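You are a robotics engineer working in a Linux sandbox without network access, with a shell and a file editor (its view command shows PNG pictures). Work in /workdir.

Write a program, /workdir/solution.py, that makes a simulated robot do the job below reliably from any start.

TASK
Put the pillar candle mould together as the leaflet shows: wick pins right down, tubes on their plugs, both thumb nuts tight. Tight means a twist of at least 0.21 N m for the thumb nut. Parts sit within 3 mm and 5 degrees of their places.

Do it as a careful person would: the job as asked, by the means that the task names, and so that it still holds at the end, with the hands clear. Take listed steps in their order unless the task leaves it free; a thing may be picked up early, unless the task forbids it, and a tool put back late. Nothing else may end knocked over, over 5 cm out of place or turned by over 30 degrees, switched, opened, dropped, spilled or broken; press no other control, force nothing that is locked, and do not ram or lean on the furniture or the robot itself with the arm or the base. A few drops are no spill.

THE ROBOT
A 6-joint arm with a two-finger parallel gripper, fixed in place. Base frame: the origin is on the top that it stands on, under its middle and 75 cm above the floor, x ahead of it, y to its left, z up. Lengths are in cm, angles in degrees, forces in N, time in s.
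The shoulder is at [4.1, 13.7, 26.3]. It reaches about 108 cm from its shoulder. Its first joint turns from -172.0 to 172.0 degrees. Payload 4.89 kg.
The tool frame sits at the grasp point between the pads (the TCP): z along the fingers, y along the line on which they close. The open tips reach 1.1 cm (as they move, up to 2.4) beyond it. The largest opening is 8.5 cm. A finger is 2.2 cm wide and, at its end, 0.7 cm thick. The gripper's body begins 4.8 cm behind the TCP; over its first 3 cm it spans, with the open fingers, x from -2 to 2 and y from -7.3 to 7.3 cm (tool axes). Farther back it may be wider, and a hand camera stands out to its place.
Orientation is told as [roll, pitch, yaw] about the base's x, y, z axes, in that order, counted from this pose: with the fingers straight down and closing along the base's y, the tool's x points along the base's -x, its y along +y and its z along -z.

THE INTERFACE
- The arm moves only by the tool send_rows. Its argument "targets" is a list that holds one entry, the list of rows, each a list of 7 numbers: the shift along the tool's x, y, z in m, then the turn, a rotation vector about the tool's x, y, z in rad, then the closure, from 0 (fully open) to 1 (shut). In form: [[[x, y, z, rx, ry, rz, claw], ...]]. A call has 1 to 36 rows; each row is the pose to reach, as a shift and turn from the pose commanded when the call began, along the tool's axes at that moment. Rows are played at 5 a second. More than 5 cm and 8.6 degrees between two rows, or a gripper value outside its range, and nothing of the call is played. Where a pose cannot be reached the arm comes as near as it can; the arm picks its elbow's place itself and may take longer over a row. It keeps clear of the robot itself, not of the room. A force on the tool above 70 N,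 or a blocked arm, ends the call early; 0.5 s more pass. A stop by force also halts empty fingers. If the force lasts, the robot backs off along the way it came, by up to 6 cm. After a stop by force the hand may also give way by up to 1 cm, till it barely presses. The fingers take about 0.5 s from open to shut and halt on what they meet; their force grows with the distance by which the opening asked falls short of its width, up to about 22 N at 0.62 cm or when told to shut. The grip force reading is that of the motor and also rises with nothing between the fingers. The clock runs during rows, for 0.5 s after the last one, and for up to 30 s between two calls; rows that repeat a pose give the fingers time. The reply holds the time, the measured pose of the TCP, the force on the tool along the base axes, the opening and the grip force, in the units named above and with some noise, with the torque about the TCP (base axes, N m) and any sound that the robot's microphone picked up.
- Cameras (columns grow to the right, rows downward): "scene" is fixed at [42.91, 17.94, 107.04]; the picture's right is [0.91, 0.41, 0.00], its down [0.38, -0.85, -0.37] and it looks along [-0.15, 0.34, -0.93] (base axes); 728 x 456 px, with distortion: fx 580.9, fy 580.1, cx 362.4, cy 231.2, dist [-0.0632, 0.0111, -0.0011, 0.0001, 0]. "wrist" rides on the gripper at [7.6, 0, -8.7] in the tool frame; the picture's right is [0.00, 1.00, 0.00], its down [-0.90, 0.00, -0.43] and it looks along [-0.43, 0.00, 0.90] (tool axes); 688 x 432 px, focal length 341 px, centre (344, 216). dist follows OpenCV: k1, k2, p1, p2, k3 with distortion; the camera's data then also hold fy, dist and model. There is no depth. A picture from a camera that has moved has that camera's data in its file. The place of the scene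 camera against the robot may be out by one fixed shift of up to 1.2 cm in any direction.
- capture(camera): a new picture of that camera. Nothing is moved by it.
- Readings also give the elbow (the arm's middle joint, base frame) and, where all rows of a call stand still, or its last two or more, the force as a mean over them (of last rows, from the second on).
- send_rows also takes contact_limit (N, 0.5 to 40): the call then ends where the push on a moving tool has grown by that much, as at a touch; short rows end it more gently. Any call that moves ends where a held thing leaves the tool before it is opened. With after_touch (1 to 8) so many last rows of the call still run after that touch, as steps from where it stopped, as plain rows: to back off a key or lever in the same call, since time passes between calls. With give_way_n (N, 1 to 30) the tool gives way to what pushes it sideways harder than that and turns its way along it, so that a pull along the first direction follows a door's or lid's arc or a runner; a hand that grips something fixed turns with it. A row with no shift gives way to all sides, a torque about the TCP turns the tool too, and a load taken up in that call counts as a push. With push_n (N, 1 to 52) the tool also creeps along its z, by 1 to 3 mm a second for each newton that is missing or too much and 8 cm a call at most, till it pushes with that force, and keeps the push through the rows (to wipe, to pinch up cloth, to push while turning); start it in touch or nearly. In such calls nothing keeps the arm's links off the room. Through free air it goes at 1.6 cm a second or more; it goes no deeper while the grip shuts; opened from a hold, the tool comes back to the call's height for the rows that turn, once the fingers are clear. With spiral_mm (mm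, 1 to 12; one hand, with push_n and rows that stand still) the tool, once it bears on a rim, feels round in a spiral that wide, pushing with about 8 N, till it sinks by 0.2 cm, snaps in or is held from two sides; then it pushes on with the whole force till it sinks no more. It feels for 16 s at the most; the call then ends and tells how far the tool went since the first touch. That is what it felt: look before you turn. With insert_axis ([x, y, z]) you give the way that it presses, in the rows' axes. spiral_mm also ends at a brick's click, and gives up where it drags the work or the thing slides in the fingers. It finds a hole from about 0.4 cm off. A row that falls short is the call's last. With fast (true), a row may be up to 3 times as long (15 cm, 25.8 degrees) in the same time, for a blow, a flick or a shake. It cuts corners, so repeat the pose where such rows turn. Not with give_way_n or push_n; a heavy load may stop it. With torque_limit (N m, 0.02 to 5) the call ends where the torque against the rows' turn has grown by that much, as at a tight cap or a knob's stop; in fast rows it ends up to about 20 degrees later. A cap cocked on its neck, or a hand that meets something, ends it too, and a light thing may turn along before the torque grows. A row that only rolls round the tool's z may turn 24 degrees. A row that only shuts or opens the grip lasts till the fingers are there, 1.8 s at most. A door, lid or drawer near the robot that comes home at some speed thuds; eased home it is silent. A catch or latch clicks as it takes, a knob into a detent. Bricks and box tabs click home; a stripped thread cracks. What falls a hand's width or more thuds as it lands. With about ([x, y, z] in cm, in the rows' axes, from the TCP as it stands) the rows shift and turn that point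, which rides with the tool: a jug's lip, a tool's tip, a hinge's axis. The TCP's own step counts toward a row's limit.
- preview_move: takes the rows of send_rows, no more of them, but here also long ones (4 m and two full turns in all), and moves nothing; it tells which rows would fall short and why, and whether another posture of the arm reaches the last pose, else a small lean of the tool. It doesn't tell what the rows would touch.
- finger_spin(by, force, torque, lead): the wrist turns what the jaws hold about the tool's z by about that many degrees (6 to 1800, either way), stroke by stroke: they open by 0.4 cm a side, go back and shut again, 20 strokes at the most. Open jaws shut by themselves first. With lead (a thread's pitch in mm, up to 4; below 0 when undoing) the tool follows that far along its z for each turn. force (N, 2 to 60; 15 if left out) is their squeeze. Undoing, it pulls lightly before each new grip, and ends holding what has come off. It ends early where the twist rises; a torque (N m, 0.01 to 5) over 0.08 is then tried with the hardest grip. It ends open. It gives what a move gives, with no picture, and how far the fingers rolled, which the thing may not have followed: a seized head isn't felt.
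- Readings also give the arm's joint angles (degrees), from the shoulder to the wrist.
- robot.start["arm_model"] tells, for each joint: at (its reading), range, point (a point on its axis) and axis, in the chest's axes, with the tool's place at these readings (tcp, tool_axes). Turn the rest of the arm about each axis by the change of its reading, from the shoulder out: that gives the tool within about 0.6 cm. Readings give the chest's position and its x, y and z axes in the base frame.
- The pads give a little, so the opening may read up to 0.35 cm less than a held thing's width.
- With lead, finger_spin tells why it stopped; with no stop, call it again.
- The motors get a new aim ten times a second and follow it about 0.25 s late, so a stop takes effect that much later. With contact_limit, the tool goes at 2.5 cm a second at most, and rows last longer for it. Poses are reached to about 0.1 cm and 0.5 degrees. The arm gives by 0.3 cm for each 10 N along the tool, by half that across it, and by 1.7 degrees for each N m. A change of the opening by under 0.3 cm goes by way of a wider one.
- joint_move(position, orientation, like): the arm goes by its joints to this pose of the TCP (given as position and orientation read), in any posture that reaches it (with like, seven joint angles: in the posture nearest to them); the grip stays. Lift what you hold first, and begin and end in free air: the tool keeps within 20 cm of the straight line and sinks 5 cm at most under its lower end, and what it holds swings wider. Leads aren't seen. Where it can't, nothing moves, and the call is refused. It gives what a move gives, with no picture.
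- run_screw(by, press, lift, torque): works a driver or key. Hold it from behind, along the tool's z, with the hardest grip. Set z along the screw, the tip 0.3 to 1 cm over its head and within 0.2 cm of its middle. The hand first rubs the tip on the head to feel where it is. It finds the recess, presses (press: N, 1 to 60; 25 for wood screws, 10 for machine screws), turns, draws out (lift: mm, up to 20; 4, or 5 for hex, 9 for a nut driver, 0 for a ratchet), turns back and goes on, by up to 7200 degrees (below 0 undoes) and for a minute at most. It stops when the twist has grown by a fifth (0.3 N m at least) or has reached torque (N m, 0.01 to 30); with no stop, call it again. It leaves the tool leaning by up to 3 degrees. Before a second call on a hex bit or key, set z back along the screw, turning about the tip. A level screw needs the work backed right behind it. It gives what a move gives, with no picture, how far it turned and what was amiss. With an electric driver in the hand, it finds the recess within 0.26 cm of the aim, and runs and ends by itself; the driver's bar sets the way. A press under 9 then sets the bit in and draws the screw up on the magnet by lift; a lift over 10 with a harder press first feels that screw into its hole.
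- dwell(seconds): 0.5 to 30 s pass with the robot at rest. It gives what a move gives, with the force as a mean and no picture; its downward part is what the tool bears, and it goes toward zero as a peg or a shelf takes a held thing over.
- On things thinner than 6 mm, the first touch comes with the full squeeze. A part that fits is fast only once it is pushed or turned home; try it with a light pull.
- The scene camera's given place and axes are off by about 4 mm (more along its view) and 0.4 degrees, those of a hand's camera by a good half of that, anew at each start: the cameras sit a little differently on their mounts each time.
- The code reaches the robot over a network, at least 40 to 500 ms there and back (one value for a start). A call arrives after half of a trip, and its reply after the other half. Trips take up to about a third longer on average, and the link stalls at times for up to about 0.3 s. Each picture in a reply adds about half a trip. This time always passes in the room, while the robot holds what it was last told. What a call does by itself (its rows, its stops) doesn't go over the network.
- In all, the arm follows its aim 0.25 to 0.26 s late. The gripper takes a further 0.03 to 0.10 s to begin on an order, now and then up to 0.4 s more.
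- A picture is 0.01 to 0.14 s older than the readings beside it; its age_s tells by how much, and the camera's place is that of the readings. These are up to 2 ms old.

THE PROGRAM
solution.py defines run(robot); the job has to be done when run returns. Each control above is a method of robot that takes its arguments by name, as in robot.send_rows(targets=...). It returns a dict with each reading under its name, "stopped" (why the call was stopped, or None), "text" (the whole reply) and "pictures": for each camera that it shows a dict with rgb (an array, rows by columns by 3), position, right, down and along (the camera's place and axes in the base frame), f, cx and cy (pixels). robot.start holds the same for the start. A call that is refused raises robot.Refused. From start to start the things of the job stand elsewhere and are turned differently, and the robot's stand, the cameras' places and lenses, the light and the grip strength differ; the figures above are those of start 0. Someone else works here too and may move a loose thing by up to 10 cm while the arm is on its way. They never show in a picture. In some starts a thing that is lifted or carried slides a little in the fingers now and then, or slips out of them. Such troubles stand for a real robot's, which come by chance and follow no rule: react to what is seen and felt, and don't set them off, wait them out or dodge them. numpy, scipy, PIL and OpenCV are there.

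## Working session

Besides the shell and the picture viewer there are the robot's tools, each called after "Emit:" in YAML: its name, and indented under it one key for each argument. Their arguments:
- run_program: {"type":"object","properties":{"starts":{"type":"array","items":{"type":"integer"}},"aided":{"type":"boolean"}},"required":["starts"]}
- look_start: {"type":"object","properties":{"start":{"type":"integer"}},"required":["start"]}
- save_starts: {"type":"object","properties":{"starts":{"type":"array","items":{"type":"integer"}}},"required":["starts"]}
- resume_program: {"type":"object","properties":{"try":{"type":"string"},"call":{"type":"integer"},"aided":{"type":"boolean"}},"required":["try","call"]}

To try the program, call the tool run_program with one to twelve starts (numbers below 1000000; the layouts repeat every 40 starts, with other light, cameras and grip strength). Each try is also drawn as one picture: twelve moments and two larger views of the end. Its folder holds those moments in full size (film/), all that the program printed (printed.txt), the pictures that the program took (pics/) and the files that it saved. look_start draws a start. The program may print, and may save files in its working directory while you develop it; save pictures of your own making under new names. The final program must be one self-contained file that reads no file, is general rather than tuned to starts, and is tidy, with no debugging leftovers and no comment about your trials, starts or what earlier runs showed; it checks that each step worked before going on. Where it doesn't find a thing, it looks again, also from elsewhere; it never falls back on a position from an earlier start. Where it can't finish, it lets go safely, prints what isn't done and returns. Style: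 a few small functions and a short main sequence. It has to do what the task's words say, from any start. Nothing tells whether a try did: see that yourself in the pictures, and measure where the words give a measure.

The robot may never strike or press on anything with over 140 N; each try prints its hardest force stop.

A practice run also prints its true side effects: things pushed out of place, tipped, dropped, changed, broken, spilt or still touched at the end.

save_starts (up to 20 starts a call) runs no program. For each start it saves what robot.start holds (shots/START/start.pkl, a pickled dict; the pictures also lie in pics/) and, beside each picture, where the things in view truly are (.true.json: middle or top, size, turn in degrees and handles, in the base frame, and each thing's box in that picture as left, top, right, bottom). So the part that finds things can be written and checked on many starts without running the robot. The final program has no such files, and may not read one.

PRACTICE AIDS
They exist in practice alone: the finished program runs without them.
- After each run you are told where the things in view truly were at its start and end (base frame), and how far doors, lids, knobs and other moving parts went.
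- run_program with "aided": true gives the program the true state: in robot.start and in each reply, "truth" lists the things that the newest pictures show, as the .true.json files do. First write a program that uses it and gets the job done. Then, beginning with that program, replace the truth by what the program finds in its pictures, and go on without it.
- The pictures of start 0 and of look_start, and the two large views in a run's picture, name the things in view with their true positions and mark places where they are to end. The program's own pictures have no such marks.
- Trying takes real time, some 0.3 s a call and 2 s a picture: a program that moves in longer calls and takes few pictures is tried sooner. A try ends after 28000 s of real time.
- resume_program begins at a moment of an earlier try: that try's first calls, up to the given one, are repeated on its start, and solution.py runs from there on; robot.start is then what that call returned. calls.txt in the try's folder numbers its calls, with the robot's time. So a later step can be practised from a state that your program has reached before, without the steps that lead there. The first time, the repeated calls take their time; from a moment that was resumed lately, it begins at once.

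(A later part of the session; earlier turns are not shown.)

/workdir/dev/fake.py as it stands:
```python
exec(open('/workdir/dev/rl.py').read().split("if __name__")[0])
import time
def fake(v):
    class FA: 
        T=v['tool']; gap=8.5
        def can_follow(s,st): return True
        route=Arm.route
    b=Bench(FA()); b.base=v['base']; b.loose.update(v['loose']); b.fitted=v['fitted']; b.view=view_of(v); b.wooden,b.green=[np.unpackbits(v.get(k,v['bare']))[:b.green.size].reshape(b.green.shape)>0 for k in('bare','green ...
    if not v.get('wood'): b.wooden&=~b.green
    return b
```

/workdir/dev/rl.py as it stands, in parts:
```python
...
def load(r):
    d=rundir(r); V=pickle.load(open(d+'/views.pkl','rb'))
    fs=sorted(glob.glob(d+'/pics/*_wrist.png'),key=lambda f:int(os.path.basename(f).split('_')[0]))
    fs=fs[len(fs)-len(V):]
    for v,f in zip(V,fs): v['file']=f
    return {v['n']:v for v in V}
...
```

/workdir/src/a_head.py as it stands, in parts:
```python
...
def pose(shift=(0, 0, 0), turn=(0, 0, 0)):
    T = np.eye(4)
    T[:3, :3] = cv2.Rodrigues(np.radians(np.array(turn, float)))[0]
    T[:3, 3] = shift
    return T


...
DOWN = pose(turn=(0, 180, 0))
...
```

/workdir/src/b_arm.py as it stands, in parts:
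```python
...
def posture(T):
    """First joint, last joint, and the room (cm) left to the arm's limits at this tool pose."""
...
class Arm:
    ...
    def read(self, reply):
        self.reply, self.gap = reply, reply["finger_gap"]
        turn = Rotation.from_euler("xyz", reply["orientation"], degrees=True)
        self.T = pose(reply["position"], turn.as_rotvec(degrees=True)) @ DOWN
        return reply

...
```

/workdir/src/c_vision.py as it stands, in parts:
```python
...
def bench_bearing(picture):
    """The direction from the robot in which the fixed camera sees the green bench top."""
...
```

Emit:
run_program:
  starts: [16,18,23,25,26,27,28,29,30,32,33,35]
  aided: true

```text
start 16: the program ran to its end; ended at 1033 s after 348 calls; force stops 0; side effects: none; picture: runs/032_start16/film.png
truly, at the start (base frame, cm): red sealing pad middle [32.0, -20.2, 1.9], turned -3.0 degrees; blue pouring plate middle [27.4, -8.5, 1.9], turned 11.0 degrees; wick pin middle [21.4, -77.1, 6.1], turned -78.0 degrees; mould tube middle [21.0, -59.6, 3.8], turned 148.0 degrees; wick pin middle [26.3, -76.1, 6.1], turned -78.0 degrees; mould tube middle [31.8, -61.9, 3.8], turned -91.0 degrees; wick pin middle [31.2, -75.1, 6.1], turned -78.0 degrees; mould tube middle [45.6, -66.5, 3.8], turned 79.0 degrees; thumb nut middle [39.6, -35.7, 0.9], turned -40.0 degrees; thumb nut middle [35.5, -51.2, 0.9], turned -88.0 degrees
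truly, at the end (base frame, cm): red sealing pad middle [27.7, -39.4, 2.9], turned -89.0 degrees; blue pouring plate middle [27.7, -39.4, 10.9], turned 91.0 degrees; wick pin middle [27.8, -45.6, 6.1], turned -74.0 degrees; mould tube middle [27.6, -33.1, 6.5], turned 149.0 degrees; wick pin middle [27.6, -39.6, 6.1], turned -67.0 degrees; mould tube middle [27.7, -39.4, 6.5], turned -74.0 degrees; wick pin middle [27.6, -33.4, 6.1], turned -29.0 degrees; mould tube middle [27.9, -45.6, 6.5], turned 95.0 degrees; thumb nut middle [27.6, -29.2, 11.6], turned -79.0 degrees; thumb nut middle [27.9, -49.6, 11.6], turned -150.0 degrees; mould base middle [27.7, -39.4, 6.2], turned -89.0 degrees; plate rest middle [28.3, -13.2, 0.6], turned -79.0 degrees; leaflet middle [57.8, -37.1, 13.3], turned -89.0 degrees
The mould is together and both thumb nuts are tight.

start 18: the program ran to its end; ended at 1628 s after 801 calls; force stops 0; side effects: pm nut1 is still touched; picture: runs/032_start18/film.png
truly, at the start (base frame, cm): red sealing pad middle [20.0, 24.1, 1.9], turned 98.0 degrees; blue pouring plate middle [5.0, 23.9, 1.3], turned -43.0 degrees; wick pin middle [82.1, 10.8, 6.1], turned 28.0 degrees; mould tube middle [69.0, 14.0, 3.8], turned -99.0 degrees; wick pin middle [79.8, 15.2, 6.1], turned 28.0 degrees; mould tube middle [62.3, 16.9, 3.8], turned -5.0 degrees; wick pin middle [77.5, 19.6, 6.1], turned 28.0 degrees; mould tube middle [65.9, 33.7, 3.8], turned 128.0 degrees; thumb nut middle [57.7, 40.6, 0.9], turned 92.0 degrees; thumb nut middle [64.6, 41.2, 0.9], turned 85.0 degrees; mould base middle [44.6, 27.8, 6.2], turned 0.0 degrees; leaflet middle [44.6, 58.2, 13.3], turned 0.0 degrees; pin block middle [79.7, 15.3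, 1.3], turned 27.0 degrees
truly, at the end (base frame, cm): red sealing pad middle [44.5, 27.8, 2.9], turned -180.0 degrees; blue pouring plate middle [44.6, 27.8, 11.0], turned 0.0 degrees; mould tube middle [50.8, 27.8, 6.6], turned -83.0 degrees; mould tube middle [38.3, 27.6, 6.6], turned -4.0 degrees; mould tube middle [44.6, 27.8, 6.6], turned 144.0 degrees; thumb nut middle [34.3, 27.7, 12.4], turned 93.0 degrees; thumb nut middle [65.2, 41.0, 15.6], turned 83.0 degrees; ivory pillar candle middle [74.6, 61.8, 3.4], turned 0.0 degrees; leaflet middle [44.6, 58.2, 13.3], turned 0.0 degrees; ivory pillar candle middle [81.1, 59.8, 3.4], turned 0.0 degrees; mould base middle [44.5, 27.8, 6.2], turned 0.0 degrees; pin block middle [79.7, 15.4, 1.3], turned 27.0 degrees; ivory pillar candle middle [87.6, 62.3, 3.4], turned 0.0 degrees
Trying again: the pad does not go down.
Trying again: the nut does not go down.
Trying again: the nut does not go down.
Trying again: the nut does not go down.
Trying again: the nut does not go down.
Trying again: the nut does not go down.
Trying again: the nut does not go down.
!! TROUBLE in insert the pad does not go down
!! TROUBLE in insert the nut does not go down
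!! TROUBLE in insert the nut does not go down
!! TROUBLE in insert the nut does not go down
!! TROUBLE in insert the nut does not go down
!! TROUBLE in insert the nut does not go down
!! TROUBLE in insert the nut does not go down
ine 1422, in w
    try: r = f(*a, **k)
             ~^^^^^^^^^
  File "solution.py", line 818, in look
    picture = arm.robot.capture(camera="wrist")["pictures"]["wrist"]
              ~~~~~~~~~~~~~~~~~^^^^^^^^^^^^^^^^
  File "solution.py", line 1393, in call
    if s.n > 800: raise RuntimeError('too many calls')
                  ^^^^^^^^^^^^^^^^^^^^^^^^^^^^^^^^^^^^
RuntimeError: too many calls

start 23: the program ran to its end; ended at 926 s after 349 calls; force stops 0; side effects: none; picture: runs/032_start23/film.png
truly, at the start (base frame, cm): red sealing pad middle [19.7, -26.8, 1.9], turned 0.0 degrees; blue pouring plate middle [32.4, -9.7, 0.7], turned -1.0 degrees; wick pin middle [9.1, -89.2, 6.1], turned -64.0 degrees; mould tube middle [6.5, -67.5, 3.8], turned -161.0 degrees; wick pin middle [13.6, -87.0, 6.1], turned -64.0 degrees; mould tube middle [13.4, -76.7, 3.8], turned 105.0 degrees; wick pin middle [18.1, -84.9, 6.1], turned -64.0 degrees; mould tube middle [34.3, -76.3, 3.8], turned -98.0 degrees; thumb nut middle [37.0, -48.0, 0.9], turned -78.0 degrees; thumb nut middle [37.0, -65.4, 0.9], turned 163.0 degrees; pin block middle [13.7, -86.9, 1.3], turned -64.0 degrees
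truly, at the end (base frame, cm): red sealing pad middle [22.7, -49.3, 2.9], turned -91.0 degrees; blue pouring plate middle [22.7, -49.4, 10.9], turned -91.0 degrees; wick pin middle [22.7, -55.5, 6.1], turned -62.0 degrees; mould tube middle [22.8, -43.1, 6.5], turned -162.0 degrees; wick pin middle [22.6, -49.5, 6.1], turned -60.0 degrees; mould tube middle [22.8, -49.4, 6.5], turned 90.0 degrees; wick pin middle [23.1, -43.1, 6.1], turned -150.0 degrees; mould tube middle [22.7, -55.5, 6.5], turned -114.0 degrees; thumb nut middle [22.9, -39.1, 11.6], turned -92.0 degrees; thumb nut middle [22.6, -59.5, 11.6], turned 95.0 degrees; mould base middle [22.8, -49.3, 6.2], turned -91.0 degrees; plate rest middle [19.7, -22.3, 0.6], turned -91.0 degrees; leaflet middle [51.9, -50.3, 13.3], turned -91.0 degrees
The mould is together and both thumb nuts are tight.

start 25: the program ran to its end; ended at 919 s after 337 calls; force stops 0; side effects: none; picture: runs/032_start25/film.png
truly, at the start (base frame, cm): red sealing pad middle [26.1, -19.7, 1.9], turned -5.0 degrees; blue pouring plate middle [35.5, -1.7, 1.3], turned -129.0 degrees; mould tube middle [17.8, -58.9, 3.8], turned -37.0 degrees; wick pin middle [14.1, -75.1, 6.1], turned -76.0 degrees; mould tube middle [31.6, -70.1, 3.8], turned 178.0 degrees; wick pin middle [18.9, -73.9, 6.1], turned -76.0 degrees; mould tube middle [37.3, -63.5, 3.8], turned -61.0 degrees; thumb nut middle [32.0, -36.5, 0.9], turned -93.0 degrees; thumb nut middle [37.7, -52.2, 0.9], turned -139.0 degrees; mould base middle [22.8, -39.6, 6.2], turned -90.0 degrees; plate rest middle [26.6, -15.0, 0.6], turned -95.0 degrees; leaflet middle [53.2, -39.6, 13.3], turned -90.0 degrees; pin block middle [14.2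, -75.0, 1.3], turned -76.0 degrees
truly, at the end (base frame, cm): red sealing pad middle [22.8, -39.3, 2.9], turned -90.0 degrees; blue pouring plate middle [22.8, -39.4, 10.9], turned -91.0 degrees; wick pin middle [22.8, -45.7, 6.1], turned -76.0 degrees; mould tube middle [22.9, -33.1, 6.6], turned -38.0 degrees; wick pin middle [23.0, -39.5, 6.1], turned -88.0 degrees; mould tube middle [22.7, -45.5, 6.5], turned -166.0 degrees; wick pin middle [22.8, -33.1, 6.1], turned -150.0 degrees; mould tube middle [22.9, -39.3, 6.5], turned -46.0 degrees; thumb nut middle [22.9, -29.1, 11.6], turned -105.0 degrees; thumb nut middle [22.7, -49.5, 11.6], turned 126.0 degrees; mould base middle [22.8, -39.3, 6.2], turned -90.0 degrees; plate rest middle [26.5, -15.1, 0.6], turned -96.0 degrees; leaflet middle [53.2, -39.6, 13.3], turned -90.0 degrees
The mould is together and both thumb nuts are tight.

start 26: the program ran to its end; ended at 1152 s after 436 calls; force stops 0; side effects: none; picture: runs/032_start26/film.png
truly, at the start (base frame, cm): red sealing pad middle [32.6, -18.3, 1.9], turned -176.0 degrees; blue pouring plate middle [44.9, -5.4, 0.7], turned 160.0 degrees; wick pin middle [23.8, -70.1, 6.1], turned -88.0 degrees; mould tube middle [10.3, -46.8, 3.8], turned -28.0 degrees; wick pin middle [28.8, -70.0, 6.1], turned -88.0 degrees; mould tube middle [22.6, -61.5, 3.8], turned -174.0 degrees; wick pin middle [33.8, -69.8, 6.1], turned -88.0 degrees; mould tube middle [42.6, -62.9, 3.8], turned 175.0 degrees; thumb nut middle [39.2, -37.5, 0.9], turned -92.0 degrees; thumb nut middle [38.2, -56.0, 0.9], turned 110.0 degrees; mould base middle [27.8, -44.6, 6.2], turned -90.0 degrees; pin block middle [29.0, -69.9, 1.3], turned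 -88.0 degrees
truly, at the end (base frame, cm): red sealing pad middle [27.7, -44.2, 2.9], turned 91.0 degrees; blue pouring plate middle [27.8, -44.3, 10.9], turned 91.0 degrees; wick pin middle [27.7, -44.3, 6.1], turned -89.0 degrees; mould tube middle [27.6, -38.0, 6.5], turned -26.0 degrees; wick pin middle [27.5, -38.3, 6.1], turned -27.0 degrees; mould tube middle [27.8, -44.2, 6.5], turned -177.0 degrees; wick pin middle [27.6, -50.5, 6.1], turned -107.0 degrees; mould tube middle [27.9, -50.4, 6.5], turned 163.0 degrees; thumb nut middle [27.5, -34.1, 11.6], turned -120.0 degrees; thumb nut middle [28.0, -54.5, 11.6], turned 38.0 degrees; mould base middle [27.7, -44.3, 6.2], turned -89.0 degrees; plate rest middle [31.1, -19.1, 0.6], turned -79.0 degrees; leaflet middle [58.2, -44.6, 13.3], turned -90.0 degrees; pin block middle [28.9, -69.9, 1.3], turned -87.0 degrees
Trying again: the tube slid in the fingers.
The mould is together and both thumb nuts are tight.
!! TROUBLE in pick the tube slid in the fingers

start 27: the program ran to its end; ended at 13 s after 16 calls; force stops 0; side effects: none; picture: runs/032_start27/film.png
truly, at the start (base frame, cm): red sealing pad middle [18.9, -26.4, 1.9], turned -12.0 degrees; blue pouring plate middle [28.8, -13.0, 1.4], turned 179.0 degrees; wick pin middle [11.9, -86.6, 6.1], turned -86.0 degrees; mould tube middle [11.4, -63.9, 3.8], turned -36.0 degrees; wick pin middle [16.9, -86.2, 6.1], turned -86.0 degrees; mould tube middle [31.0, -68.7, 3.8], turned -142.0 degrees; wick pin middle [21.8, -85.9, 6.1], turned -86.0 degrees; mould tube middle [40.7, -78.3, 3.8], turned -10.0 degrees; thumb nut middle [32.6, -54.3, 0.9], turned -130.0 degrees; thumb nut middle [36.8, -61.4, 0.9],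 turned -29.0 degrees
truly, at the end (base frame, cm): red sealing pad middle [18.9, -26.4, 1.9], turned -12.0 degrees; blue pouring plate middle [28.8, -13.0, 1.4], turned 179.0 degrees; wick pin middle [11.9, -86.6, 6.1], turned -86.0 degrees; mould tube middle [11.4, -63.9, 3.8], turned -36.0 degrees; wick pin middle [16.9, -86.2, 6.1], turned -86.0 degrees; mould tube middle [31.0, -68.7, 3.8], turned -142.0 degrees; wick pin middle [21.8, -85.9, 6.1], turned -86.0 degrees; mould tube middle [40.7, -78.3, 3.8], turned -10.0 degrees; thumb nut middle [32.6, -54.3, 0.9], turned -130.0 degrees; thumb nut middle [36.8, -61.4, 0.9], turned -29.0 degrees
Stopped: the mould base was not found. Not done: fit a pad, fit a pin, fit a pin, fit a pin, fit a tube, fit a tube, fit a tube, fit a plate, fit a nut, fit a nut, tighten the thumb nuts.

start 28: the program ran to its end; ended at 1010 s after 347 calls; force stops 0; side effects: none; picture: runs/032_start28/film.png
truly, at the start (base frame, cm): red sealing pad middle [14.1, -29.7, 1.9], turned -6.0 degrees; blue pouring plate middle [27.6, -11.2, 1.4], turned 45.0 degrees; wick pin middle [19.8, -84.4, 6.1], turned -113.0 degrees; mould tube middle [11.2, -61.1, 3.8], turned 3.0 degrees; wick pin middle [24.5, -86.4, 6.1], turned -113.0 degrees; mould tube middle [24.1, -67.1, 3.8], turned -93.0 degrees; wick pin middle [29.1, -88.3, 6.1], turned -113.0 degrees; mould tube middle [38.3, -74.6, 3.8], turned 53.0 degrees; thumb nut middle [33.1, -61.3, 0.9], turned 121.0 degrees; thumb nut middle [28.9, -74.6, 0.9], turned 2.0 degrees; leaflet middle [53.4, -48.1, 13.3], turned -90.0 degrees; mould base middle [22.8, -49.6, 6.2], turned -90.0 degrees; plate rest middle [14.6, -25.0, 0.6], turned -96.0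 degrees
truly, at the end (base frame, cm): red sealing pad middle [22.8, -49.3, 2.9], turned -89.0 degrees; blue pouring plate middle [22.8, -49.4, 10.9], turned -89.0 degrees; wick pin middle [22.6, -49.1, 6.1], turned -120.0 degrees; mould tube middle [22.6, -43.2, 6.5], turned 4.0 degrees; wick pin middle [22.7, -43.3, 6.1], turned -29.0 degrees; mould tube middle [22.7, -49.3, 6.5], turned -106.0 degrees; wick pin middle [22.6, -55.4, 6.1], turned -121.0 degrees; mould tube middle [22.8, -55.5, 6.5], turned 39.0 degrees; thumb nut middle [22.6, -39.1, 11.6], turned 92.0 degrees; thumb nut middle [22.9, -59.5, 11.6], turned -55.0 degrees; mould base middle [22.8, -49.3, 6.2], turned -89.0 degrees; plate rest middle [14.6, -25.0, 0.6], turned -96.0 degrees; leaflet middle [53.4, -48.1, 13.3], turned -90.0 degrees
The mould is together and both thumb nuts are tight.

start 29: the program ran to its end; ended at 893 s after 341 calls; force stops 0; side effects: none; picture: runs/032_start29/film.png
truly, at the start (base frame, cm): red sealing pad middle [24.2, -27.5, 1.9], turned -10.0 degrees; blue pouring plate middle [30.7, -12.1, 1.0], turned 81.0 degrees; wick pin middle [16.3, -88.2, 6.1], turned -62.0 degrees; mould tube middle [11.0, -59.8, 3.8], turned -68.0 degrees; wick pin middle [20.7, -85.9, 6.1], turned -62.0 degrees; wick pin middle [25.2, -83.5, 6.1], turned -62.0 degrees; mould tube middle [36.1, -75.4, 3.8], turned -32.0 degrees; thumb nut middle [35.4, -52.7, 0.9], turned 9.0 degrees; thumb nut middle [39.2, -66.3, 0.9], turned 135.0 degrees; leaflet middle [53.2, -49.6, 13.3], turned -90.0 degrees; mould base middle [22.8, -49.6, 6.2], turned -90.0 degrees; plate rest middle [25.0, -22.8, 0.6], turned -100.0 degrees
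truly, at the end (base frame, cm): red sealing pad middle [22.7, -49.6, 2.9], turned -90.0 degrees; blue pouring plate middle [22.9, -49.6, 10.9], turned 90.0 degrees; wick pin middle [22.7, -55.9, 6.1], turned -60.0 degrees; mould tube middle [22.8, -43.4, 6.5], turned -69.0 degrees; wick pin middle [22.8, -49.8, 6.1], turned -58.0 degrees; mould tube middle [22.7, -49.5, 6.5], turned 83.0 degrees; wick pin middle [22.6, -43.3, 6.1], turned -150.0 degrees; mould tube middle [22.7, -55.8, 6.5], turned -17.0 degrees; thumb nut middle [22.8, -39.3, 11.6], turned -28.0 degrees; thumb nut middle [22.8, -59.7, 11.6], turned 21.0 degrees; mould base middle [22.8, -49.5, 6.2], turned -90.0 degrees; plate rest middle [25.0, -22.9, 0.6], turned -100.0 degrees; leaflet middle [53.2, -49.6, 13.3], turned -90.0 degrees
The mould is together and both thumb nuts are tight.

start 30: the program ran to its end; ended at 994 s after 347 calls; force stops 0; side effects: none; picture: runs/032_start30/film.png
truly, at the start (base frame, cm): red sealing pad middle [38.6, -7.8, 1.5], turned -86.0 degrees; blue pouring plate middle [31.7, 19.1, 1.5], turned -53.0 degrees; wick pin middle [32.0, -59.3, 6.1], turned -119.0 degrees; mould tube middle [17.7, -52.8, 3.8], turned -110.0 degrees; wick pin middle [36.4, -61.7, 6.1], turned -119.0 degrees; mould tube middle [16.5, -45.0, 3.8], turned -94.0 degrees; wick pin middle [40.8, -64.1, 6.1], turned -119.0 degrees; mould tube middle [31.6, -45.7, 3.8], turned 153.0 degrees; thumb nut middle [36.0, -36.1, 0.9], turned -96.0 degrees; thumb nut middle [38.9, -49.4, 0.9], turned -103.0 degrees; leaflet middle [57.3, -29.5, 13.3], turned -92.0 degrees; mould base middle [27.8, -24.6, 6.2], turned -90.0 degrees
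truly, at the end (base frame, cm): red sealing pad middle [42.8, -4.2, 0.7], turned -99.0 degrees; blue pouring plate middle [31.7, 19.1, 1.5], turned -53.0 degrees; wick pin middle [32.0, -59.3, 6.1], turned -119.0 degrees; mould tube middle [17.7, -52.8, 3.8], turned -110.0 degrees; wick pin middle [36.4, -61.7, 6.1], turned -119.0 degrees; mould tube middle [16.5, -45.0, 3.8], turned -94.0 degrees; wick pin middle [40.8, -64.1, 6.1], turned -119.0 degrees; mould tube middle [31.6, -45.7, 3.8], turned 153.0 degrees; thumb nut middle [36.0, -36.1, 0.9], turned -96.0 degrees; thumb nut middle [38.9, -49.4, 0.9], turned -103.0 degrees; plate rest middle [28.7, 5.2, 0.6], turned -80.0 degrees
Trying again: the pad does not go down.
Trying again: the pad slid in the fingers.
Trying again: the pad does not go down.
Trying again: the pad is not in the fingers.
Trying again: the pad slid in the fingers.
Trying again: the arm did not get there (stopped in row 4: the held thing left the tool; the commanded pose is now the measured one).
Trying again: the arm did not get there (stopped in row 11: the held thing left the tool; the commanded pose is now the measured one).
Stopped: the pad could not be fitted. Not done: fit a pad, fit a pin, fit a pin, fit a pin, fit a tube, fit a tube, fit a tube, fit a plate, fit a nut, fit a nut, tighten the thumb nuts.
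!! TROUBLE in insert the pad does not go down
!! TROUBLE in pick the pad slid in the fingers
!! TROUBLE in insert the pad does not go down
!! TROUBLE in insert the place is out of reach
!! TROUBLE in see_in_hand the pad is not in the fingers
!! TROUBLE in pick the pad slid in the fingers
!! TROUBLE in pick the arm did not get there (stopped in row 4: the held thing left the tool; the commanded pose is now the measured one)
!! TROUBLE in insert the arm did not get there (stopped in row 11: the held thing left the tool; the commanded pose is now the measured one)

start 32: the program ran to its end; ended at 954 s after 345 calls; force stops 0; side effects: none; picture: runs/032_start32/film.png
truly, at the start (base frame, cm): red sealing pad middle [22.7, -26.2, 1.9], turned 5.0 degrees; blue pouring plate middle [27.3, -13.7, 1.8], turned 29.0 degrees; wick pin middle [29.7, -83.9, 6.1], turned -73.0 degrees; mould tube middle [7.8, -56.0, 3.8], turned 7.0 degrees; wick pin middle [34.4, -82.4, 6.1], turned -73.0 degrees; mould tube middle [24.5, -74.0, 3.8], turned 5.0 degrees; wick pin middle [39.2, -80.9, 6.1], turned -73.0 degrees; mould tube middle [36.6, -65.7, 3.8], turned -81.0 degrees; thumb nut middle [34.0, -50.6, 0.9], turned -122.0 degrees; thumb nut middle [30.8, -62.2, 0.9], turned -9.0 degrees; mould base middle [22.8, -49.6, 6.2], turned -90.0 degrees; plate rest middle [22.3, -21.5, 0.6], turned -85.0 degrees; leaflet middle [53.5, -50.6, 13.3], turned -90.0 degrees
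truly, at the end (base frame, cm): red sealing pad middle [22.8, -49.5, 2.9], turned -90.0 degrees; blue pouring plate middle [22.8, -49.6, 10.9], turned -90.0 degrees; wick pin middle [22.7, -49.7, 6.1], turned -75.0 degrees; mould tube middle [22.8, -43.3, 6.5], turned -38.0 degrees; wick pin middle [22.8, -43.5, 6.1], turned -31.0 degrees; mould tube middle [22.9, -55.7, 6.5], turned -11.0 degrees; wick pin middle [22.8, -55.4, 6.1], turned -75.0 degrees; mould tube middle [22.9, -49.4, 6.5], turned -96.0 degrees; thumb nut middle [22.8, -39.3, 11.6], turned -162.0 degrees; thumb nut middle [22.7, -59.7, 11.6], turned -66.0 degrees; mould base middle [22.8, -49.5, 6.2], turned -90.0 degrees; plate rest middle [22.3, -21.5, 0.6], turned -85.0 degrees; leaflet middle [53.5, -50.6, 13.3], turned -90.0 degrees
The mould is together and both thumb nuts are tight.

start 33: the program ran to its end; ended at 993 s after 332 calls; force stops 0; side effects: none; picture: runs/032_start33/film.png
truly, at the start (base frame, cm): red sealing pad middle [28.0, -30.7, 1.9], turned 3.0 degrees; blue pouring plate middle [41.1, -10.5, 0.7], turned 126.0 degrees; wick pin middle [23.7, -87.5, 6.1], turned -95.0 degrees; mould tube middle [25.9, -68.6, 3.8], turned 174.0 degrees; wick pin middle [28.7, -88.0, 6.1], turned -95.0 degrees; mould tube middle [27.5, -79.2, 3.8], turned -24.0 degrees; wick pin middle [33.7, -88.4, 6.1], turned -95.0 degrees; mould tube middle [36.7, -79.9, 3.8], turned 141.0 degrees; thumb nut middle [36.4, -58.9, 0.9], turned 177.0 degrees; thumb nut middle [32.0, -66.2, 0.9], turned -59.0 degrees; mould base middle [27.8, -49.6, 6.2], turned -90.0 degrees
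truly, at the end (base frame, cm): red sealing pad middle [27.7, -49.5, 2.9], turned -90.0 degrees; blue pouring plate middle [27.7, -49.5, 10.9], turned 90.0 degrees; wick pin middle [27.5, -49.7, 6.1], turned -89.0 degrees; mould tube middle [27.6, -43.2, 6.5], turned 174.0 degrees; wick pin middle [27.6, -43.5, 6.1], turned 0.0 degrees; mould tube middle [27.7, -49.5, 6.5], turned -39.0 degrees; wick pin middle [27.9, -55.9, 6.1], turned -89.0 degrees; mould tube middle [27.7, -55.7, 6.5], turned 126.0 degrees; thumb nut middle [27.6, -39.3, 11.6], turned 141.0 degrees; thumb nut middle [27.8, -59.7, 11.6], turned -120.0 degrees; mould base middle [27.7, -49.5, 6.2], turned -90.0 degrees; plate rest middle [27.8, -26.2, 0.6], turned -87.0 degrees; leaflet middle [57.5, -51.4, 13.3], turned -89.0 degrees
The mould is together and both thumb nuts are tight.

start 35: the program ran to its end; ended at 973 s after 315 calls; force stops 0; side effects: none; picture: runs/032_start35/film.png
truly, at the start (base frame, cm): red sealing pad middle [0.3, 31.6, 1.9], turned 121.0 degrees; blue pouring plate middle [-13.8, 32.0, 1.9], turned 99.0 degrees; wick pin middle [49.2, 78.2, 6.1], turned 75.0 degrees; mould tube middle [39.5, 42.8, 3.8], turned -5.0 degrees; wick pin middle [44.4, 79.5, 6.1], turned 75.0 degrees; mould tube middle [37.2, 65.7, 3.8], turned 103.0 degrees; wick pin middle [39.6, 80.8, 6.1], turned 75.0 degrees; mould tube middle [19.0, 72.4, 3.8], turned 2.0 degrees; thumb nut middle [22.9, 67.7, 0.9], turned 137.0 degrees; thumb nut middle [11.2, 60.3, 0.9], turned -15.0 degrees; leaflet middle [-2.5, 72.7, 13.3], turned 45.0 degrees; mould base middle [19.0, 51.2, 6.2], turned 45.0 degrees; plate rest middle [-3.8, 29.2, 0.6], turned 31.0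 degrees
truly, at the end (base frame, cm): red sealing pad middle [19.0, 51.0, 2.9], turned 45.0 degrees; blue pouring plate middle [18.9, 51.1, 10.9], turned 45.0 degrees; wick pin middle [23.4, 55.4, 6.1], turned 74.0 degrees; mould tube middle [18.9, 51.0, 6.5], turned -20.0 degrees; wick pin middle [19.2, 51.0, 6.1], turned 74.0 degrees; mould tube middle [23.4, 55.4, 6.5], turned 89.0 degrees; wick pin middle [14.8, 46.7, 6.1], turned 120.0 degrees; mould tube middle [14.7, 46.6, 6.5], turned 0.0 degrees; thumb nut middle [26.2, 58.2, 11.6], turned 77.0 degrees; thumb nut middle [11.7, 43.8, 11.6], turned -51.0 degrees; mould base middle [19.0, 51.0, 6.2], turned 45.0 degrees; leaflet middle [-2.5, 72.7, 13.3], turned 45.0 degrees; plate rest middle [-3.7, 29.2, 0.6], turned 31.0 degrees
The mould is together and both thumb nuts are tight.
```

```bash
cd /workdir; ./sm 032_start18 | cut -c1-1500; ./sm 032_start30 | cut -c1-1800; grep -h "calib \[" runs/032*/log.txt; grep -v TRUE runs/032_start27/log.txt | cut -c1-250
```

```text
== 032_start18:  2.90 2.91 2.91 2.99 2.96 3.19 2.91 2.88 3.04 3.01 !! TROUBLE in insert the pad does not go down pad; -0.08 BAD pin #135 -0.06 pressed -0.06 0.00 BAD pin #163 -0.05 pressed -0.05 -0.04 BAD pin #190 -0.03 pressed -0.03 0.05 tube; -0.01 tube; 0.07 tube; 0.50 0.05 plate; -0.01 nut; 0.76 0.77 0.77 0.76 0.76 0.80 0.79 0.83 0.78 0.78 !! TROUBLE in insert the nut does not go down -0.10 0.77 0.76 0.79 0.73 0.74 0.78 0.77 0.79 0.80 0.81 !! TROUBLE in insert the nut does not go down -0.04 0.82 0.89 0.90 0.84 0.88 0.77 0.80 0.82 0.83 0.82 !! TROUBLE in insert the nut does not go down -0.05 0.78 0.78 0.79 0.76 0.78 0.81 0.85 0.81 0.76 0.78 !! TROUBLE in insert the nut does not go down -0.08 0.85 0.92 0.94 0.93 0.92 1.01 0.96 0.92 0.92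 0.86 !! TROUBLE in insert the nut does not go down -0.01 0.90 0.92 0.94 0.91 0.91 0.94 0.92 0.95 0.99 0.96 !! TROUBLE in insert the nut does not go down !! CRASH en_from, 2.0)
== 032_start30: SLID pad [-0.13 0.05 0.1 ] t16 #42 lower_to 7.92 SLID pad [-0.21 -0.08 0.02] t26 #51 lower_to 5.99 6.20 SLID pad [-0.14 0.09 0.06] t32 #64 feel 6.23 6.21 SLID pad [-0.14 -0.1 -0.02] t30 #76 lower_to 6.23 6.25 6.22 6.13 SLID pad [-0.15 0.09 0.05] t28 #96 lower_to 6.55 !! TROUBLE in insert the pad does not go down BAD pad #106 pressed 6.35 inhand pad [ 0.23 0.05 -2.79][-0.66 -3.6 -0.06] d1.21 #115 !! TROUBLE in pick the pad slid in the fingers laid pad #125 6.03 inhand pad [-0.08 0.01 -1.85][-0.6 -1.18 0.06] d0.31 #160 6.33 inhand pad [-0.44 0.04 -1.96][-0.94 -0.93 -0.05] d0.38 #164 SLID pad [-0.1 0.09 -0.11] t32 #166 lower_to 6.38 inhand pad [-0.61 -0.03 -1.69][-3.54 -3.99 -0.51] d0.32 #169 6.72 6.63 inhand pad [-0.54 0.05 -2.5 ][ -6.76 -33.79 -2.32] d0.72 #179 6.68 inhand pad [-1.03 0.05 -3.01][ -5.68 -37.11 -2.11] d0.71 #184 6.71 6.86 SLID pad [-0.16 -0.02 -0.21] t30 #195 feel 7.31 7.72 !! TROUBLE in insert the pad does not go down !! TROUBLE in insert the place is out of reach SLID pad [ 0.08 -0.05 0.23] t7 #207 feel laid pad #211 SLID pad [ 0.05 -0.03 -0.22] t23 #239 lower_to 6.30 inhand pad [ 0.49 0.1 -1.06][ 0.94 -28.99 0.15] d1.27 #244 7.39 7.48 inhand pad [ 0.58 0.15 -0.7 ][ 1.94 -33.21 -0.43] d0.37 #255 SLID pad [ 0.11 0.01 -0.14] t29 #257 settle 7.45 7.46 !! TROUBLE in see_in_hand the pad is not in the fingers BAD pad #280 pressed 6.21 inhand pad [ 0.21 -0.14 -2.23][ 0.43 -4.01 -1.05] d0.84 #291 !! TROUBLE in pick the pad slid in the fingers SLID pad [-0.01 0.01 0.38] t13 #296 feel -0.13 laid pad #303 !! TROUBLE in pick the arm did not get there (stopped in row 4: the held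 thing left the tool) !! TROUBLE in insert the arm did not get there (stopped in row 11: the held thing left the tool)
* calib [ 0.26 -0.07 -0.62][-0.5 -0.3 -0.2] base(27.79 -39.61 -0.01 y-89.8 t0.0) m0.98
* calib [-0.32  0.09  0.19][-0.01  0.1  -0.19] base(44.59 27.80 -0.00 y0.3 t0.0) m0.98
* calib [ 0.   -0.11 -0.31][-0.13 -0.3   0.12] base(22.79 -49.61 -0.00 y-90.0 t0.0) m0.98
* calib [-0.1   0.07 -0.5 ][ 0.02 -0.    0.27] base(22.81 -39.59 -0.00 y-90.2 t0.0) m0.98
* calib [-0.06  0.01 -0.02][ 0.13  0.38 -0.22] base(27.81 -44.61 -0.00 y-89.7 t0.0) m0.89
* calib [-0.    0.1   0.28][-0.14  0.01  0.08] base(22.80 -49.60 0.00 y-89.9 t0.0) m0.98
* calib [0.04 0.07 0.01][0.06 0.06 0.02] base(22.81 -49.61 -0.00 y-90.1 t0.0) m0.98
* calib [ 0.06  0.09 -0.18][ 0.06 -0.31  0.24] base(27.79 -27.31 -0.00 y-90.2 t0.0) m0.68
* calib [-0.05 -0.07 -0.32][ 0.04  0.04 -0.24] base(22.79 -49.59 -0.00 y-89.9 t0.0) m0.98
* calib [ 0.06 -0.07 -0.08][-0.1  -0.05  0.02] base(27.78 -49.60 -0.00 y-90.0 t0.0) m0.98
* calib [-0.2   0.14 -0.3 ][-0.22 -0.04  0.06] base(18.96 51.19 -0.00 y45.1 t0.0) m0.98
  #1 follow<travel<base_sightings 1.1 [-35.7, -68.83, 43.28] [0.0, 0.0, 0.0] F [0.4, 0.3, 0.6] Tq [0.03, 0.0, -0.01] gap 8.54 out of reach, approached as far as the arm can: row 2 (row 2: the arm would meet the robot's body; short by 1.6 cm and 2.0 d
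  #2 look<base_sightings<survey taken
  #3 follow<travel<base_sightings 2.5 [-35.7, -68.84, 43.27] [0.0, 0.0, 0.0] F [0.0, -0.7, -0.5] Tq [0.0, 0.0, 0.01] gap 8.54 out of reach, approached as far as the arm can: row 2 (row 2: the arm would meet the robot's body; short by 1.8 cm and 0.0 d
  #4 look<base_sightings<survey taken
  #5 follow<travel<base_sightings 4.0 [-35.7, -68.84, 43.27] [0.0, 0.0, 0.0] F [0.0, -0.4, 0.7] Tq [0.02, 0.0, 0.01] gap 8.54 out of reach, approached as far as the arm can: row 2 (row 2: the arm would meet the robot's body; short by 1.8 cm and 3.0 d
  #6 look<base_sightings<survey taken
  #7 follow<travel<base_sightings 5.4 [-35.58, -68.85, 43.26] [0.0, 0.0, -0.5] F [0.7, 0.5, -0.4] Tq [0.03, -0.01, 0.02] gap 8.54 out of reach, approached as far as the arm can: row 2 (row 2: the arm would meet the robot's body; short by 1.6 cm and 2
  #8 look<base_sightings<survey taken
  #9 follow<travel<base_sightings 6.9 [-35.58, -68.84, 43.26] [0.0, 0.0, -0.5] F [0.1, -0.1, 0.1] Tq [-0.02, -0.01, -0.01] gap 8.54 out of reach, approached as far as the arm can: row 2 (row 2: the arm would meet the robot's body; short by 1.0 cm and
  #10 look<base_sightings<survey taken
  #11 follow<travel<base_sightings 8.3 [-35.58, -68.84, 43.27] [0.0, 0.0, -0.5] F [-0.1, 0.6, 0.1] Tq [-0.03, 0.02, 0.01] gap 8.54 out of reach, approached as far as the arm can: row 2 (row 2: the arm would meet the robot's body; short by 2.0 cm and 
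  #12 look<base_sightings<survey taken
  #13 follow<travel<base_sightings 9.8 [-35.58, -68.84, 43.27] [0.0, 0.0, -0.5] F [0.2, 0.1, -0.3] Tq [0.03, 0.0, 0.04] gap 8.54 out of reach, approached as far as the arm can: row 2 (row 2: the arm would meet the robot's body; short by 1.0 cm and 3.
  #14 look<base_sightings<survey taken
  #15 follow<let_go<run 11.6 [-35.58, -68.84, 43.27] [0.0, 0.0, -0.5] F [-0.1, -0.1, -0.5] Tq [0.03, 0.0, 0.02] gap 8.54 mF[0.1, -0.45, -0.05]
  #16 follow<run<run 12.9 [-35.58, -68.84, 43.27] [0.0, 0.0, -0.5] F [0.8, 0.5, 0.4] Tq [-0.01, 0.0, 0.04] gap 8.54 mF[0.34, -0.27, 0.24]
```

```bash
cd /workdir && cat > /tmp/t.py <<'E'
exec(open('/workdir/dev/fake.py').read())
for s in sorted(map(int,os.listdir('shots'))):
    r=pickle.load(open(f'shots/{s}/start.pkl','rb'))
    T=pose(r['position'],Rotation.from_euler('xyz',r['orientation'],degrees=True).as_rotvec(degrees=True))@DOWN
    print(s,r['position'],r['orientation'],r['joint angles'],r['elbow'],np.round(posture(T),1), round(bench_bearing(r['pictures']['scene'])))
E
python /tmp/t.py
```

```text
0 [55.24, 20.38, 31.25] [0.0, 0.0, 0.0] [7.9, 6.3, 0.0, 103.3, 109.5, 90.0, 7.9] [10.4, 1.14, 68.64] [ 7.9  7.9 11. ] 76
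1 [46.04, 21.8, 25.56] [0.0, -0.1, 0.0] [11.5, -1.0, 0.0, 120.0, 119.1, 90.0, 11.5] [5.06, 0.47, 68.74] [11.5 11.5 10.7] 76
2 [45.33, -16.06, 35.15] [0.0, 0.0, 0.0] [-40.6, -10.7, 0.0, 113.6, 102.9, 90.0, -40.6] [0.31, 5.71, 68.09] [-40.6 -40.6  11. ] -67
3 [56.84, -20.97, 28.35] [0.0, 0.0, 0.0] [-36.5, 10.0, 0.0, 103.5, 113.5, 90.0, -36.5] [12.48, -3.77, 68.35] [-36.5 -36.5  11. ] -60
4 [36.0, -37.81, 27.44] [0.0, 0.0, 0.0] [-67.7, 1.5, 0.0, 114.4, 116.0, 90.0, -67.7] [7.17, -0.64, 68.75] [-67.7 -67.7  10.8] -76
5 [5.01, -55.83, 34.79] [0.0, 0.0, -0.1] [-104.9, 8.3, 0.0, 95.5, 103.8, 90.0, -104.8] [4.97, -6.13, 68.57] [-104.9 -104.8    5.9] -70
6 [1.56, -59.05, 26.55] [0.0, 0.0, 0.0] [-107.4, 16.4, 0.0, 98.2, 114.6, 90.0, -107.4] [2.87, -11.64, 67.09] [-107.4 -107.4    1.1] -59
7 [39.26, -29.56, 29.14] [0.0, 0.0, 0.0] [-59.1, -4.9, 0.0, 117.9, 113.0, 90.0, -59.1] [4.86, 3.58, 68.48] [-59.2 -59.2  11. ] -70
8 [48.28, 31.02, 31.56] [0.0, 0.1, 0.0] [21.4, 5.0, 0.0, 104.2, 109.1, 89.9, 21.4] [8.98, 1.93, 68.62] [21.4 21.4 11. ] 79
9 [49.86, -37.96, 32.69] [0.0, 0.0, 0.0] [-54.2, 12.0, 0.0, 94.3, 106.3, 90.0, -54.2] [11.68, -6.75, 68.17] [-54.2 -54.2  10.9] -71
10 [45.18, -32.71, 25.74] [0.0, 0.0, 0.0] [-55.1, 6.4, 0.0, 111.9, 118.3, 90.0, -55.1] [9.19, -3.46, 68.66] [-55.1 -55.1  10.6] -84
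11 [34.87, -29.59, 26.8] [0.0, 0.0, 0.0] [-64.6, -8.2, 0.0, 124.5, 116.3, 90.0, -64.6] [4.03, 5.55, 68.39] [-64.6 -64.6  11. ] -68
12 [3.44, 55.46, 27.35] [0.0, 0.0, 0.0] [78.7, 11.2, 0.0, 103.5, 114.8, 90.0, 78.7] [6.64, 8.32, 68.02] [78.7 78.7 11. ] 71
13 [41.49, -26.62, 26.74] [0.0, 0.0, 0.0] [-54.4, -3.6, 0.0, 120.5, 116.9, 90.0, -54.4] [4.88, 2.65, 68.81] [-54.5 -54.5  11. ] -78
14 [15.54, 46.68, 31.28] [0.0, 0.0, 0.0] [62.1, -1.5, 0.0, 111.4, 109.8, 90.0, 62.1] [4.95, -0.74, 68.67] [62.1 62.1  9.6] 65
15 [10.65, -52.64, 28.08] [0.0, 0.0, 0.0] [-99.6, 7.3, 0.0, 107.0, 114.3, 90.0, -99.6] [5.65, -5.63, 68.57] [-99.6 -99.6   6.8] -69
16 [-13.32, -76.45, 33.98] [0.0, 0.0, 0.0] [-114.0, 42.1, 0.0, 47.4, 89.5, 90.0, -114.0] [-4.87, -26.61, 57.82] [-114.  -114.    -1.9] -86
17 [5.54, -45.31, 34.5] [0.0, 0.0, 0.0] [-107.8, -6.3, 0.0, 110.9, 104.5, 90.0, -107.8] [8.07, 4.45, 68.47] [-107.8 -107.8   11. ] -62
18 [53.41, 28.53, 32.32] [0.0, -0.1, 0.0] [17.0, 8.5, 0.0, 99.0, 107.6, 90.0, 17.0] [11.82, 2.4, 68.27] [17. 17. 11.] 30
19 [48.61, -27.84, 33.23] [0.0, 0.0, 0.0] [-48.4, 2.2, 0.0, 104.7, 106.8, 90.0, -48.4] [7.68, -0.62, 68.8] [-48.4 -48.4  11. ] -65
20 [56.76, -25.99, 33.33] [-0.1, 0.0, 0.1] [-40.7, 10.4, 0.0, 95.3, 105.7, 90.0, -40.8] [12.25, -4.46, 68.17] [-40.7 -40.8  11. ] -4
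21 [-15.37, 47.92, 27.7] [-0.1, 0.1, 0.0] [99.2, 7.1, 0.0, 107.9, 114.8, 89.9, 99.1] [4.46, 5.14, 68.46] [99.2 99.2  9. ] 72
22 [33.74, -33.0, 27.65] [-0.1, 0.0, 0.0] [-68.0, -6.1, 0.0, 121.3, 115.3, 90.0, -68.1] [4.93, 4.18, 68.87] [-68. -68.  11.] -75
23 [-19.06, -75.21, 26.61] [0.0, 0.0, 0.0] [-118.1, 43.8, 0.0, 55.3, 99.1, 90.0, -118.2] [-7.41, -26.04, 57.06] [-118.2 -118.2   -2.4] -70
24 [41.83, -43.58, 26.62] [0.0, 0.0, 0.0] [-64.3, 12.8, 0.0, 102.8, 115.6, 90.0, -64.3] [11.0, -8.36, 67.68] [-64.3 -64.3   9.3] -60
25 [16.19, -42.65, 28.82] [0.0, 0.0, 0.0] [-94.4, -5.7, 0.0, 119.1, 113.4, 90.0, -94.4] [7.0, 4.27, 68.54] [-94.4 -94.4  11. ] -74
26 [5.43, -48.87, 29.93] [0.0, 0.0, -0.1] [-106.6, 0.8, 0.0, 111.1, 112.0, 90.0, -106.5] [6.07, -0.67, 68.95] [-106.6 -106.5   10.7] -52
27 [-35.93, -68.75, 43.3] [0.0, 0.0, 0.0] [-130.9, 50.8, 0.0, 17.8, 68.6, 90.0, -130.9] [-14.91, -25.47, 53.27] [-131.  -131.    -0.8] -71
28 [33.05, -34.48, 32.15] [-0.1, 0.0, 0.1] [-69.6, -7.5, 0.0, 115.5, 108.0, 90.1, -69.7] [4.61, 5.49, 68.19] [-69.7 -69.8  11. ] -75
29 [42.32, -39.48, 30.32] [0.0, 0.0, 0.0] [-61.8, 7.2, 0.0, 103.6, 110.8, 90.0, -61.8] [9.17, -4.15, 68.45] [-61.9 -61.9   9.9] -71
30 [52.72, -19.49, 30.64] [0.0, 0.0, 0.0] [-38.0, 2.9, 0.0, 107.8, 110.8, 90.0, -38.0] [7.81, -0.77, 68.84] [-38. -38.  11.] -63
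31 [35.37, -26.69, 30.05] [0.0, 0.0, 0.0] [-62.0, -12.8, 0.0, 123.0, 110.2, 90.0, -61.9] [2.08, 8.57, 67.9] [-62. -62.  11.] -52
32 [31.46, -35.47, 26.16] [0.0, 0.0, 0.0] [-72.2, -4.2, 0.0, 122.1, 117.9, 90.0, -72.2] [5.73, 3.09, 68.87] [-72.2 -72.2  11. ] -79
33 [4.92, -61.07, 29.61] [0.0, 0.0, -0.1] [-103.7, 17.3, 0.0, 92.2, 109.5, 90.0, -103.6] [3.61, -12.24, 67.0] [-103.7 -103.6    1.3] -81
34 [23.15, -40.32, 24.97] [0.0, 0.0, 0.0] [-84.8, -3.0, 0.0, 123.0, 119.9, 90.0, -84.8] [6.55, 2.38, 68.67] [-84.8 -84.8  11. ] -76
35 [-0.47, 53.92, 30.5] [0.0, 0.0, 0.0] [82.6, 8.0, 0.0, 102.5, 110.4, 90.0, 82.6] [6.12, 5.86, 68.42] [82.6 82.6 11. ] 73
36 [-17.98, -75.46, 27.87] [0.0, 0.0, 0.0] [-117.4, 43.4, 0.0, 54.2, 97.5, 90.0, -117.4] [-6.7, -26.3, 57.29] [-117.4 -117.4   -2.4] -64
37 [-4.8, 55.61, 30.76] [0.0, 0.0, 0.0] [87.3, 11.0, 0.0, 98.5, 109.5, 90.0, 87.3] [5.75, 8.11, 67.79] [87.3 87.3 11. ] 63
38 [8.05, 61.35, 33.03] [0.0, 0.0, 0.0] [75.5, 16.4, 0.0, 88.2, 104.6, 90.0, 75.5] [8.42, 11.88, 67.0] [75.5 75.5 11. ] 93
39 [14.78, 42.4, 32.24] [0.0, 0.0, 0.0] [60.3, -8.3, 0.0, 116.0, 107.7, 90.0, 60.3] [2.54, -5.2, 68.65] [60.3 60.3  4.8] 61
```

View /workdir/runs/032_start27/film/00_0s.png

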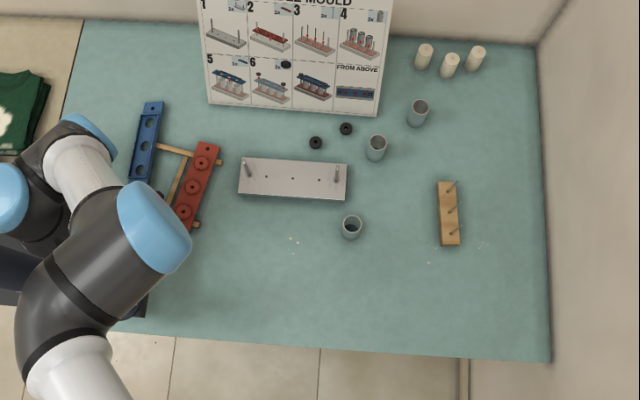

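```bash
cd /workdir && grep "TRUE base\|insp base" runs/032_start30/log.txt | head -12 | cut -c1-140; ./lg 032_start30 1 20 170 | grep -v "TRUE"; python dev/rl.py 032_start30 3 0.7 $(python -c "
import pickle;print(*[v['n'] for v in pickle.load(open('runs/032_start30/views.pkl','rb'))][:6])")
```

```text
    TRUE base [27.8, -24.6, 6.2] y -90.0 t 0 [0.0, 12.4]
   insp base [-0.26  0.    0.  ][ 0.    0.   -0.16] m0.60
   insp base [0.03 0.02 0.  ][ 0.   -0.   -0.11] m0.66
  #1 follow<travel<base_sightings 4.2 [26.99, -41.01, 32.97] [0.0, 7.9, -62.8] F [0.6, 0.1, 0.1] Tq [0.0, 0.02, 0.0] gap 8.49 mF[-0.46, -0.49, -0.07]
   saw block(36.65 -61.66 -0.00 y151.3 t0.0) tube(17.82 -52.73 -0.00 y0.0 t0.0) tube(16.57 -44.90 -0.00 y0.0 t0.0) tube(31.68 -45.66 -0.00 y0.0 t0.0) nut(36.00 -35.99 0.0
  #4 follow<travel<aim_at 10.2 [26.31, -29.09, 27.34] [-0.1, 22.2, -161.6] F [-0.3, -0.4, 0.7] Tq [0.01, 0.0, 0.02] gap 8.49 mF[0.06, -0.03, -0.1]
  #7 follow<travel<aim_at 14.2 [29.41, -29.18, 14.32] [0.0, 3.1, 161.8] F [-0.2, -0.2, 0.4] Tq [0.0, -0.02, 0.02] gap 8.49 mF[-0.08, -0.1, -0.51]
  #10 follow<travel<aim_at 21.6 [26.24, -28.06, 14.28] [-0.1, 3.4, -17.8] F [0.9, -0.8, -0.7] Tq [0.01, 0.01, 0.01] gap 8.49 mF[0.36, 0.06, -0.35]
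  #13 follow<travel<aim_at 25.6 [31.15, -34.24, 26.31] [15.7, 21.7, 21.0] F [-0.2, 1.0, -0.4] Tq [-0.01, -0.03, 0.0] gap 8.49 mF[-0.06, 0.16, 0.09]
* calib [ 0.06  0.09 -0.18][ 0.06 -0.31  0.24] base(27.79 -27.31 -0.00 y-90.2 t0.0) m0.68
   saw block(36.46 -61.88 -0.00 y151.1 t0.0) tube(17.61 -52.84 -0.00 y0.0 t0.0) tube(16.39 -44.95 -0.00 y0.0 t0.0) tube(31.60 -45.79 -0.00 y0.0 t0.0) nut(35.95 -36.09 0.0
   saw pad(38.58 -7.70 1.15 y93.8 t3.9) block(36.49 -61.76 -0.00 y150.9 t0.0) tube(16.43 -44.97 -0.00 y0.0 t0.0) tube(31.61 -45.78 -0.00 y0.0 t0.0) nut(35.98 -36.07 0.00 
   saw pad(38.72 -7.79 1.00 y93.6 t3.7) tube(31.57 -45.91 -0.00 y0.0 t0.0) tube(16.37 -45.05 -0.00 y0.0 t0.0) nut(35.97 -36.18 0.00 y-0.0 t0.0)
   saw pad(38.53 -7.74 0.96 y93.6 t3.7) nut(35.97 -36.13 0.00 y-0.0 t0.0)
   saw pad(38.61 -7.83 0.85 y93.8 t3.7) tube(31.58 -45.90 0.00 y-0.0 t0.0) tube(16.35 -45.05 0.00 y-0.0 t0.0) tube(17.57 -52.96 -0.00 y0.0 t0.0) nut(38.86 -49.65 0.00 y-0
  #16 follow<travel<aim_at 30.9 [25.71, -60.07, 29.1] [-0.1, 15.0, 20.2] F [-0.4, -0.1, 0.2] Tq [-0.03, 0.0, 0.04] gap 8.49 mF[0.02, -0.04, 0.12]
   saw block(36.58 -61.80 -0.00 y151.1 t0.0) tube(31.65 -45.72 0.00 y-0.0 t0.0) tube(16.48 -44.89 0.00 y-0.0 t0.0) tube(17.69 -52.76 -0.00 y0.0 t0.0) nut(38.92 -49.49 0.0
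  #19 follow<travel<aim_at 37.0 [30.64, 6.61, 29.23] [-0.1, 14.8, -0.1] F [-0.6, 0.0, -0.8] Tq [-0.01, -0.02, 0.0] gap 8.49 mF[0.17, 0.05, 0.05]
```

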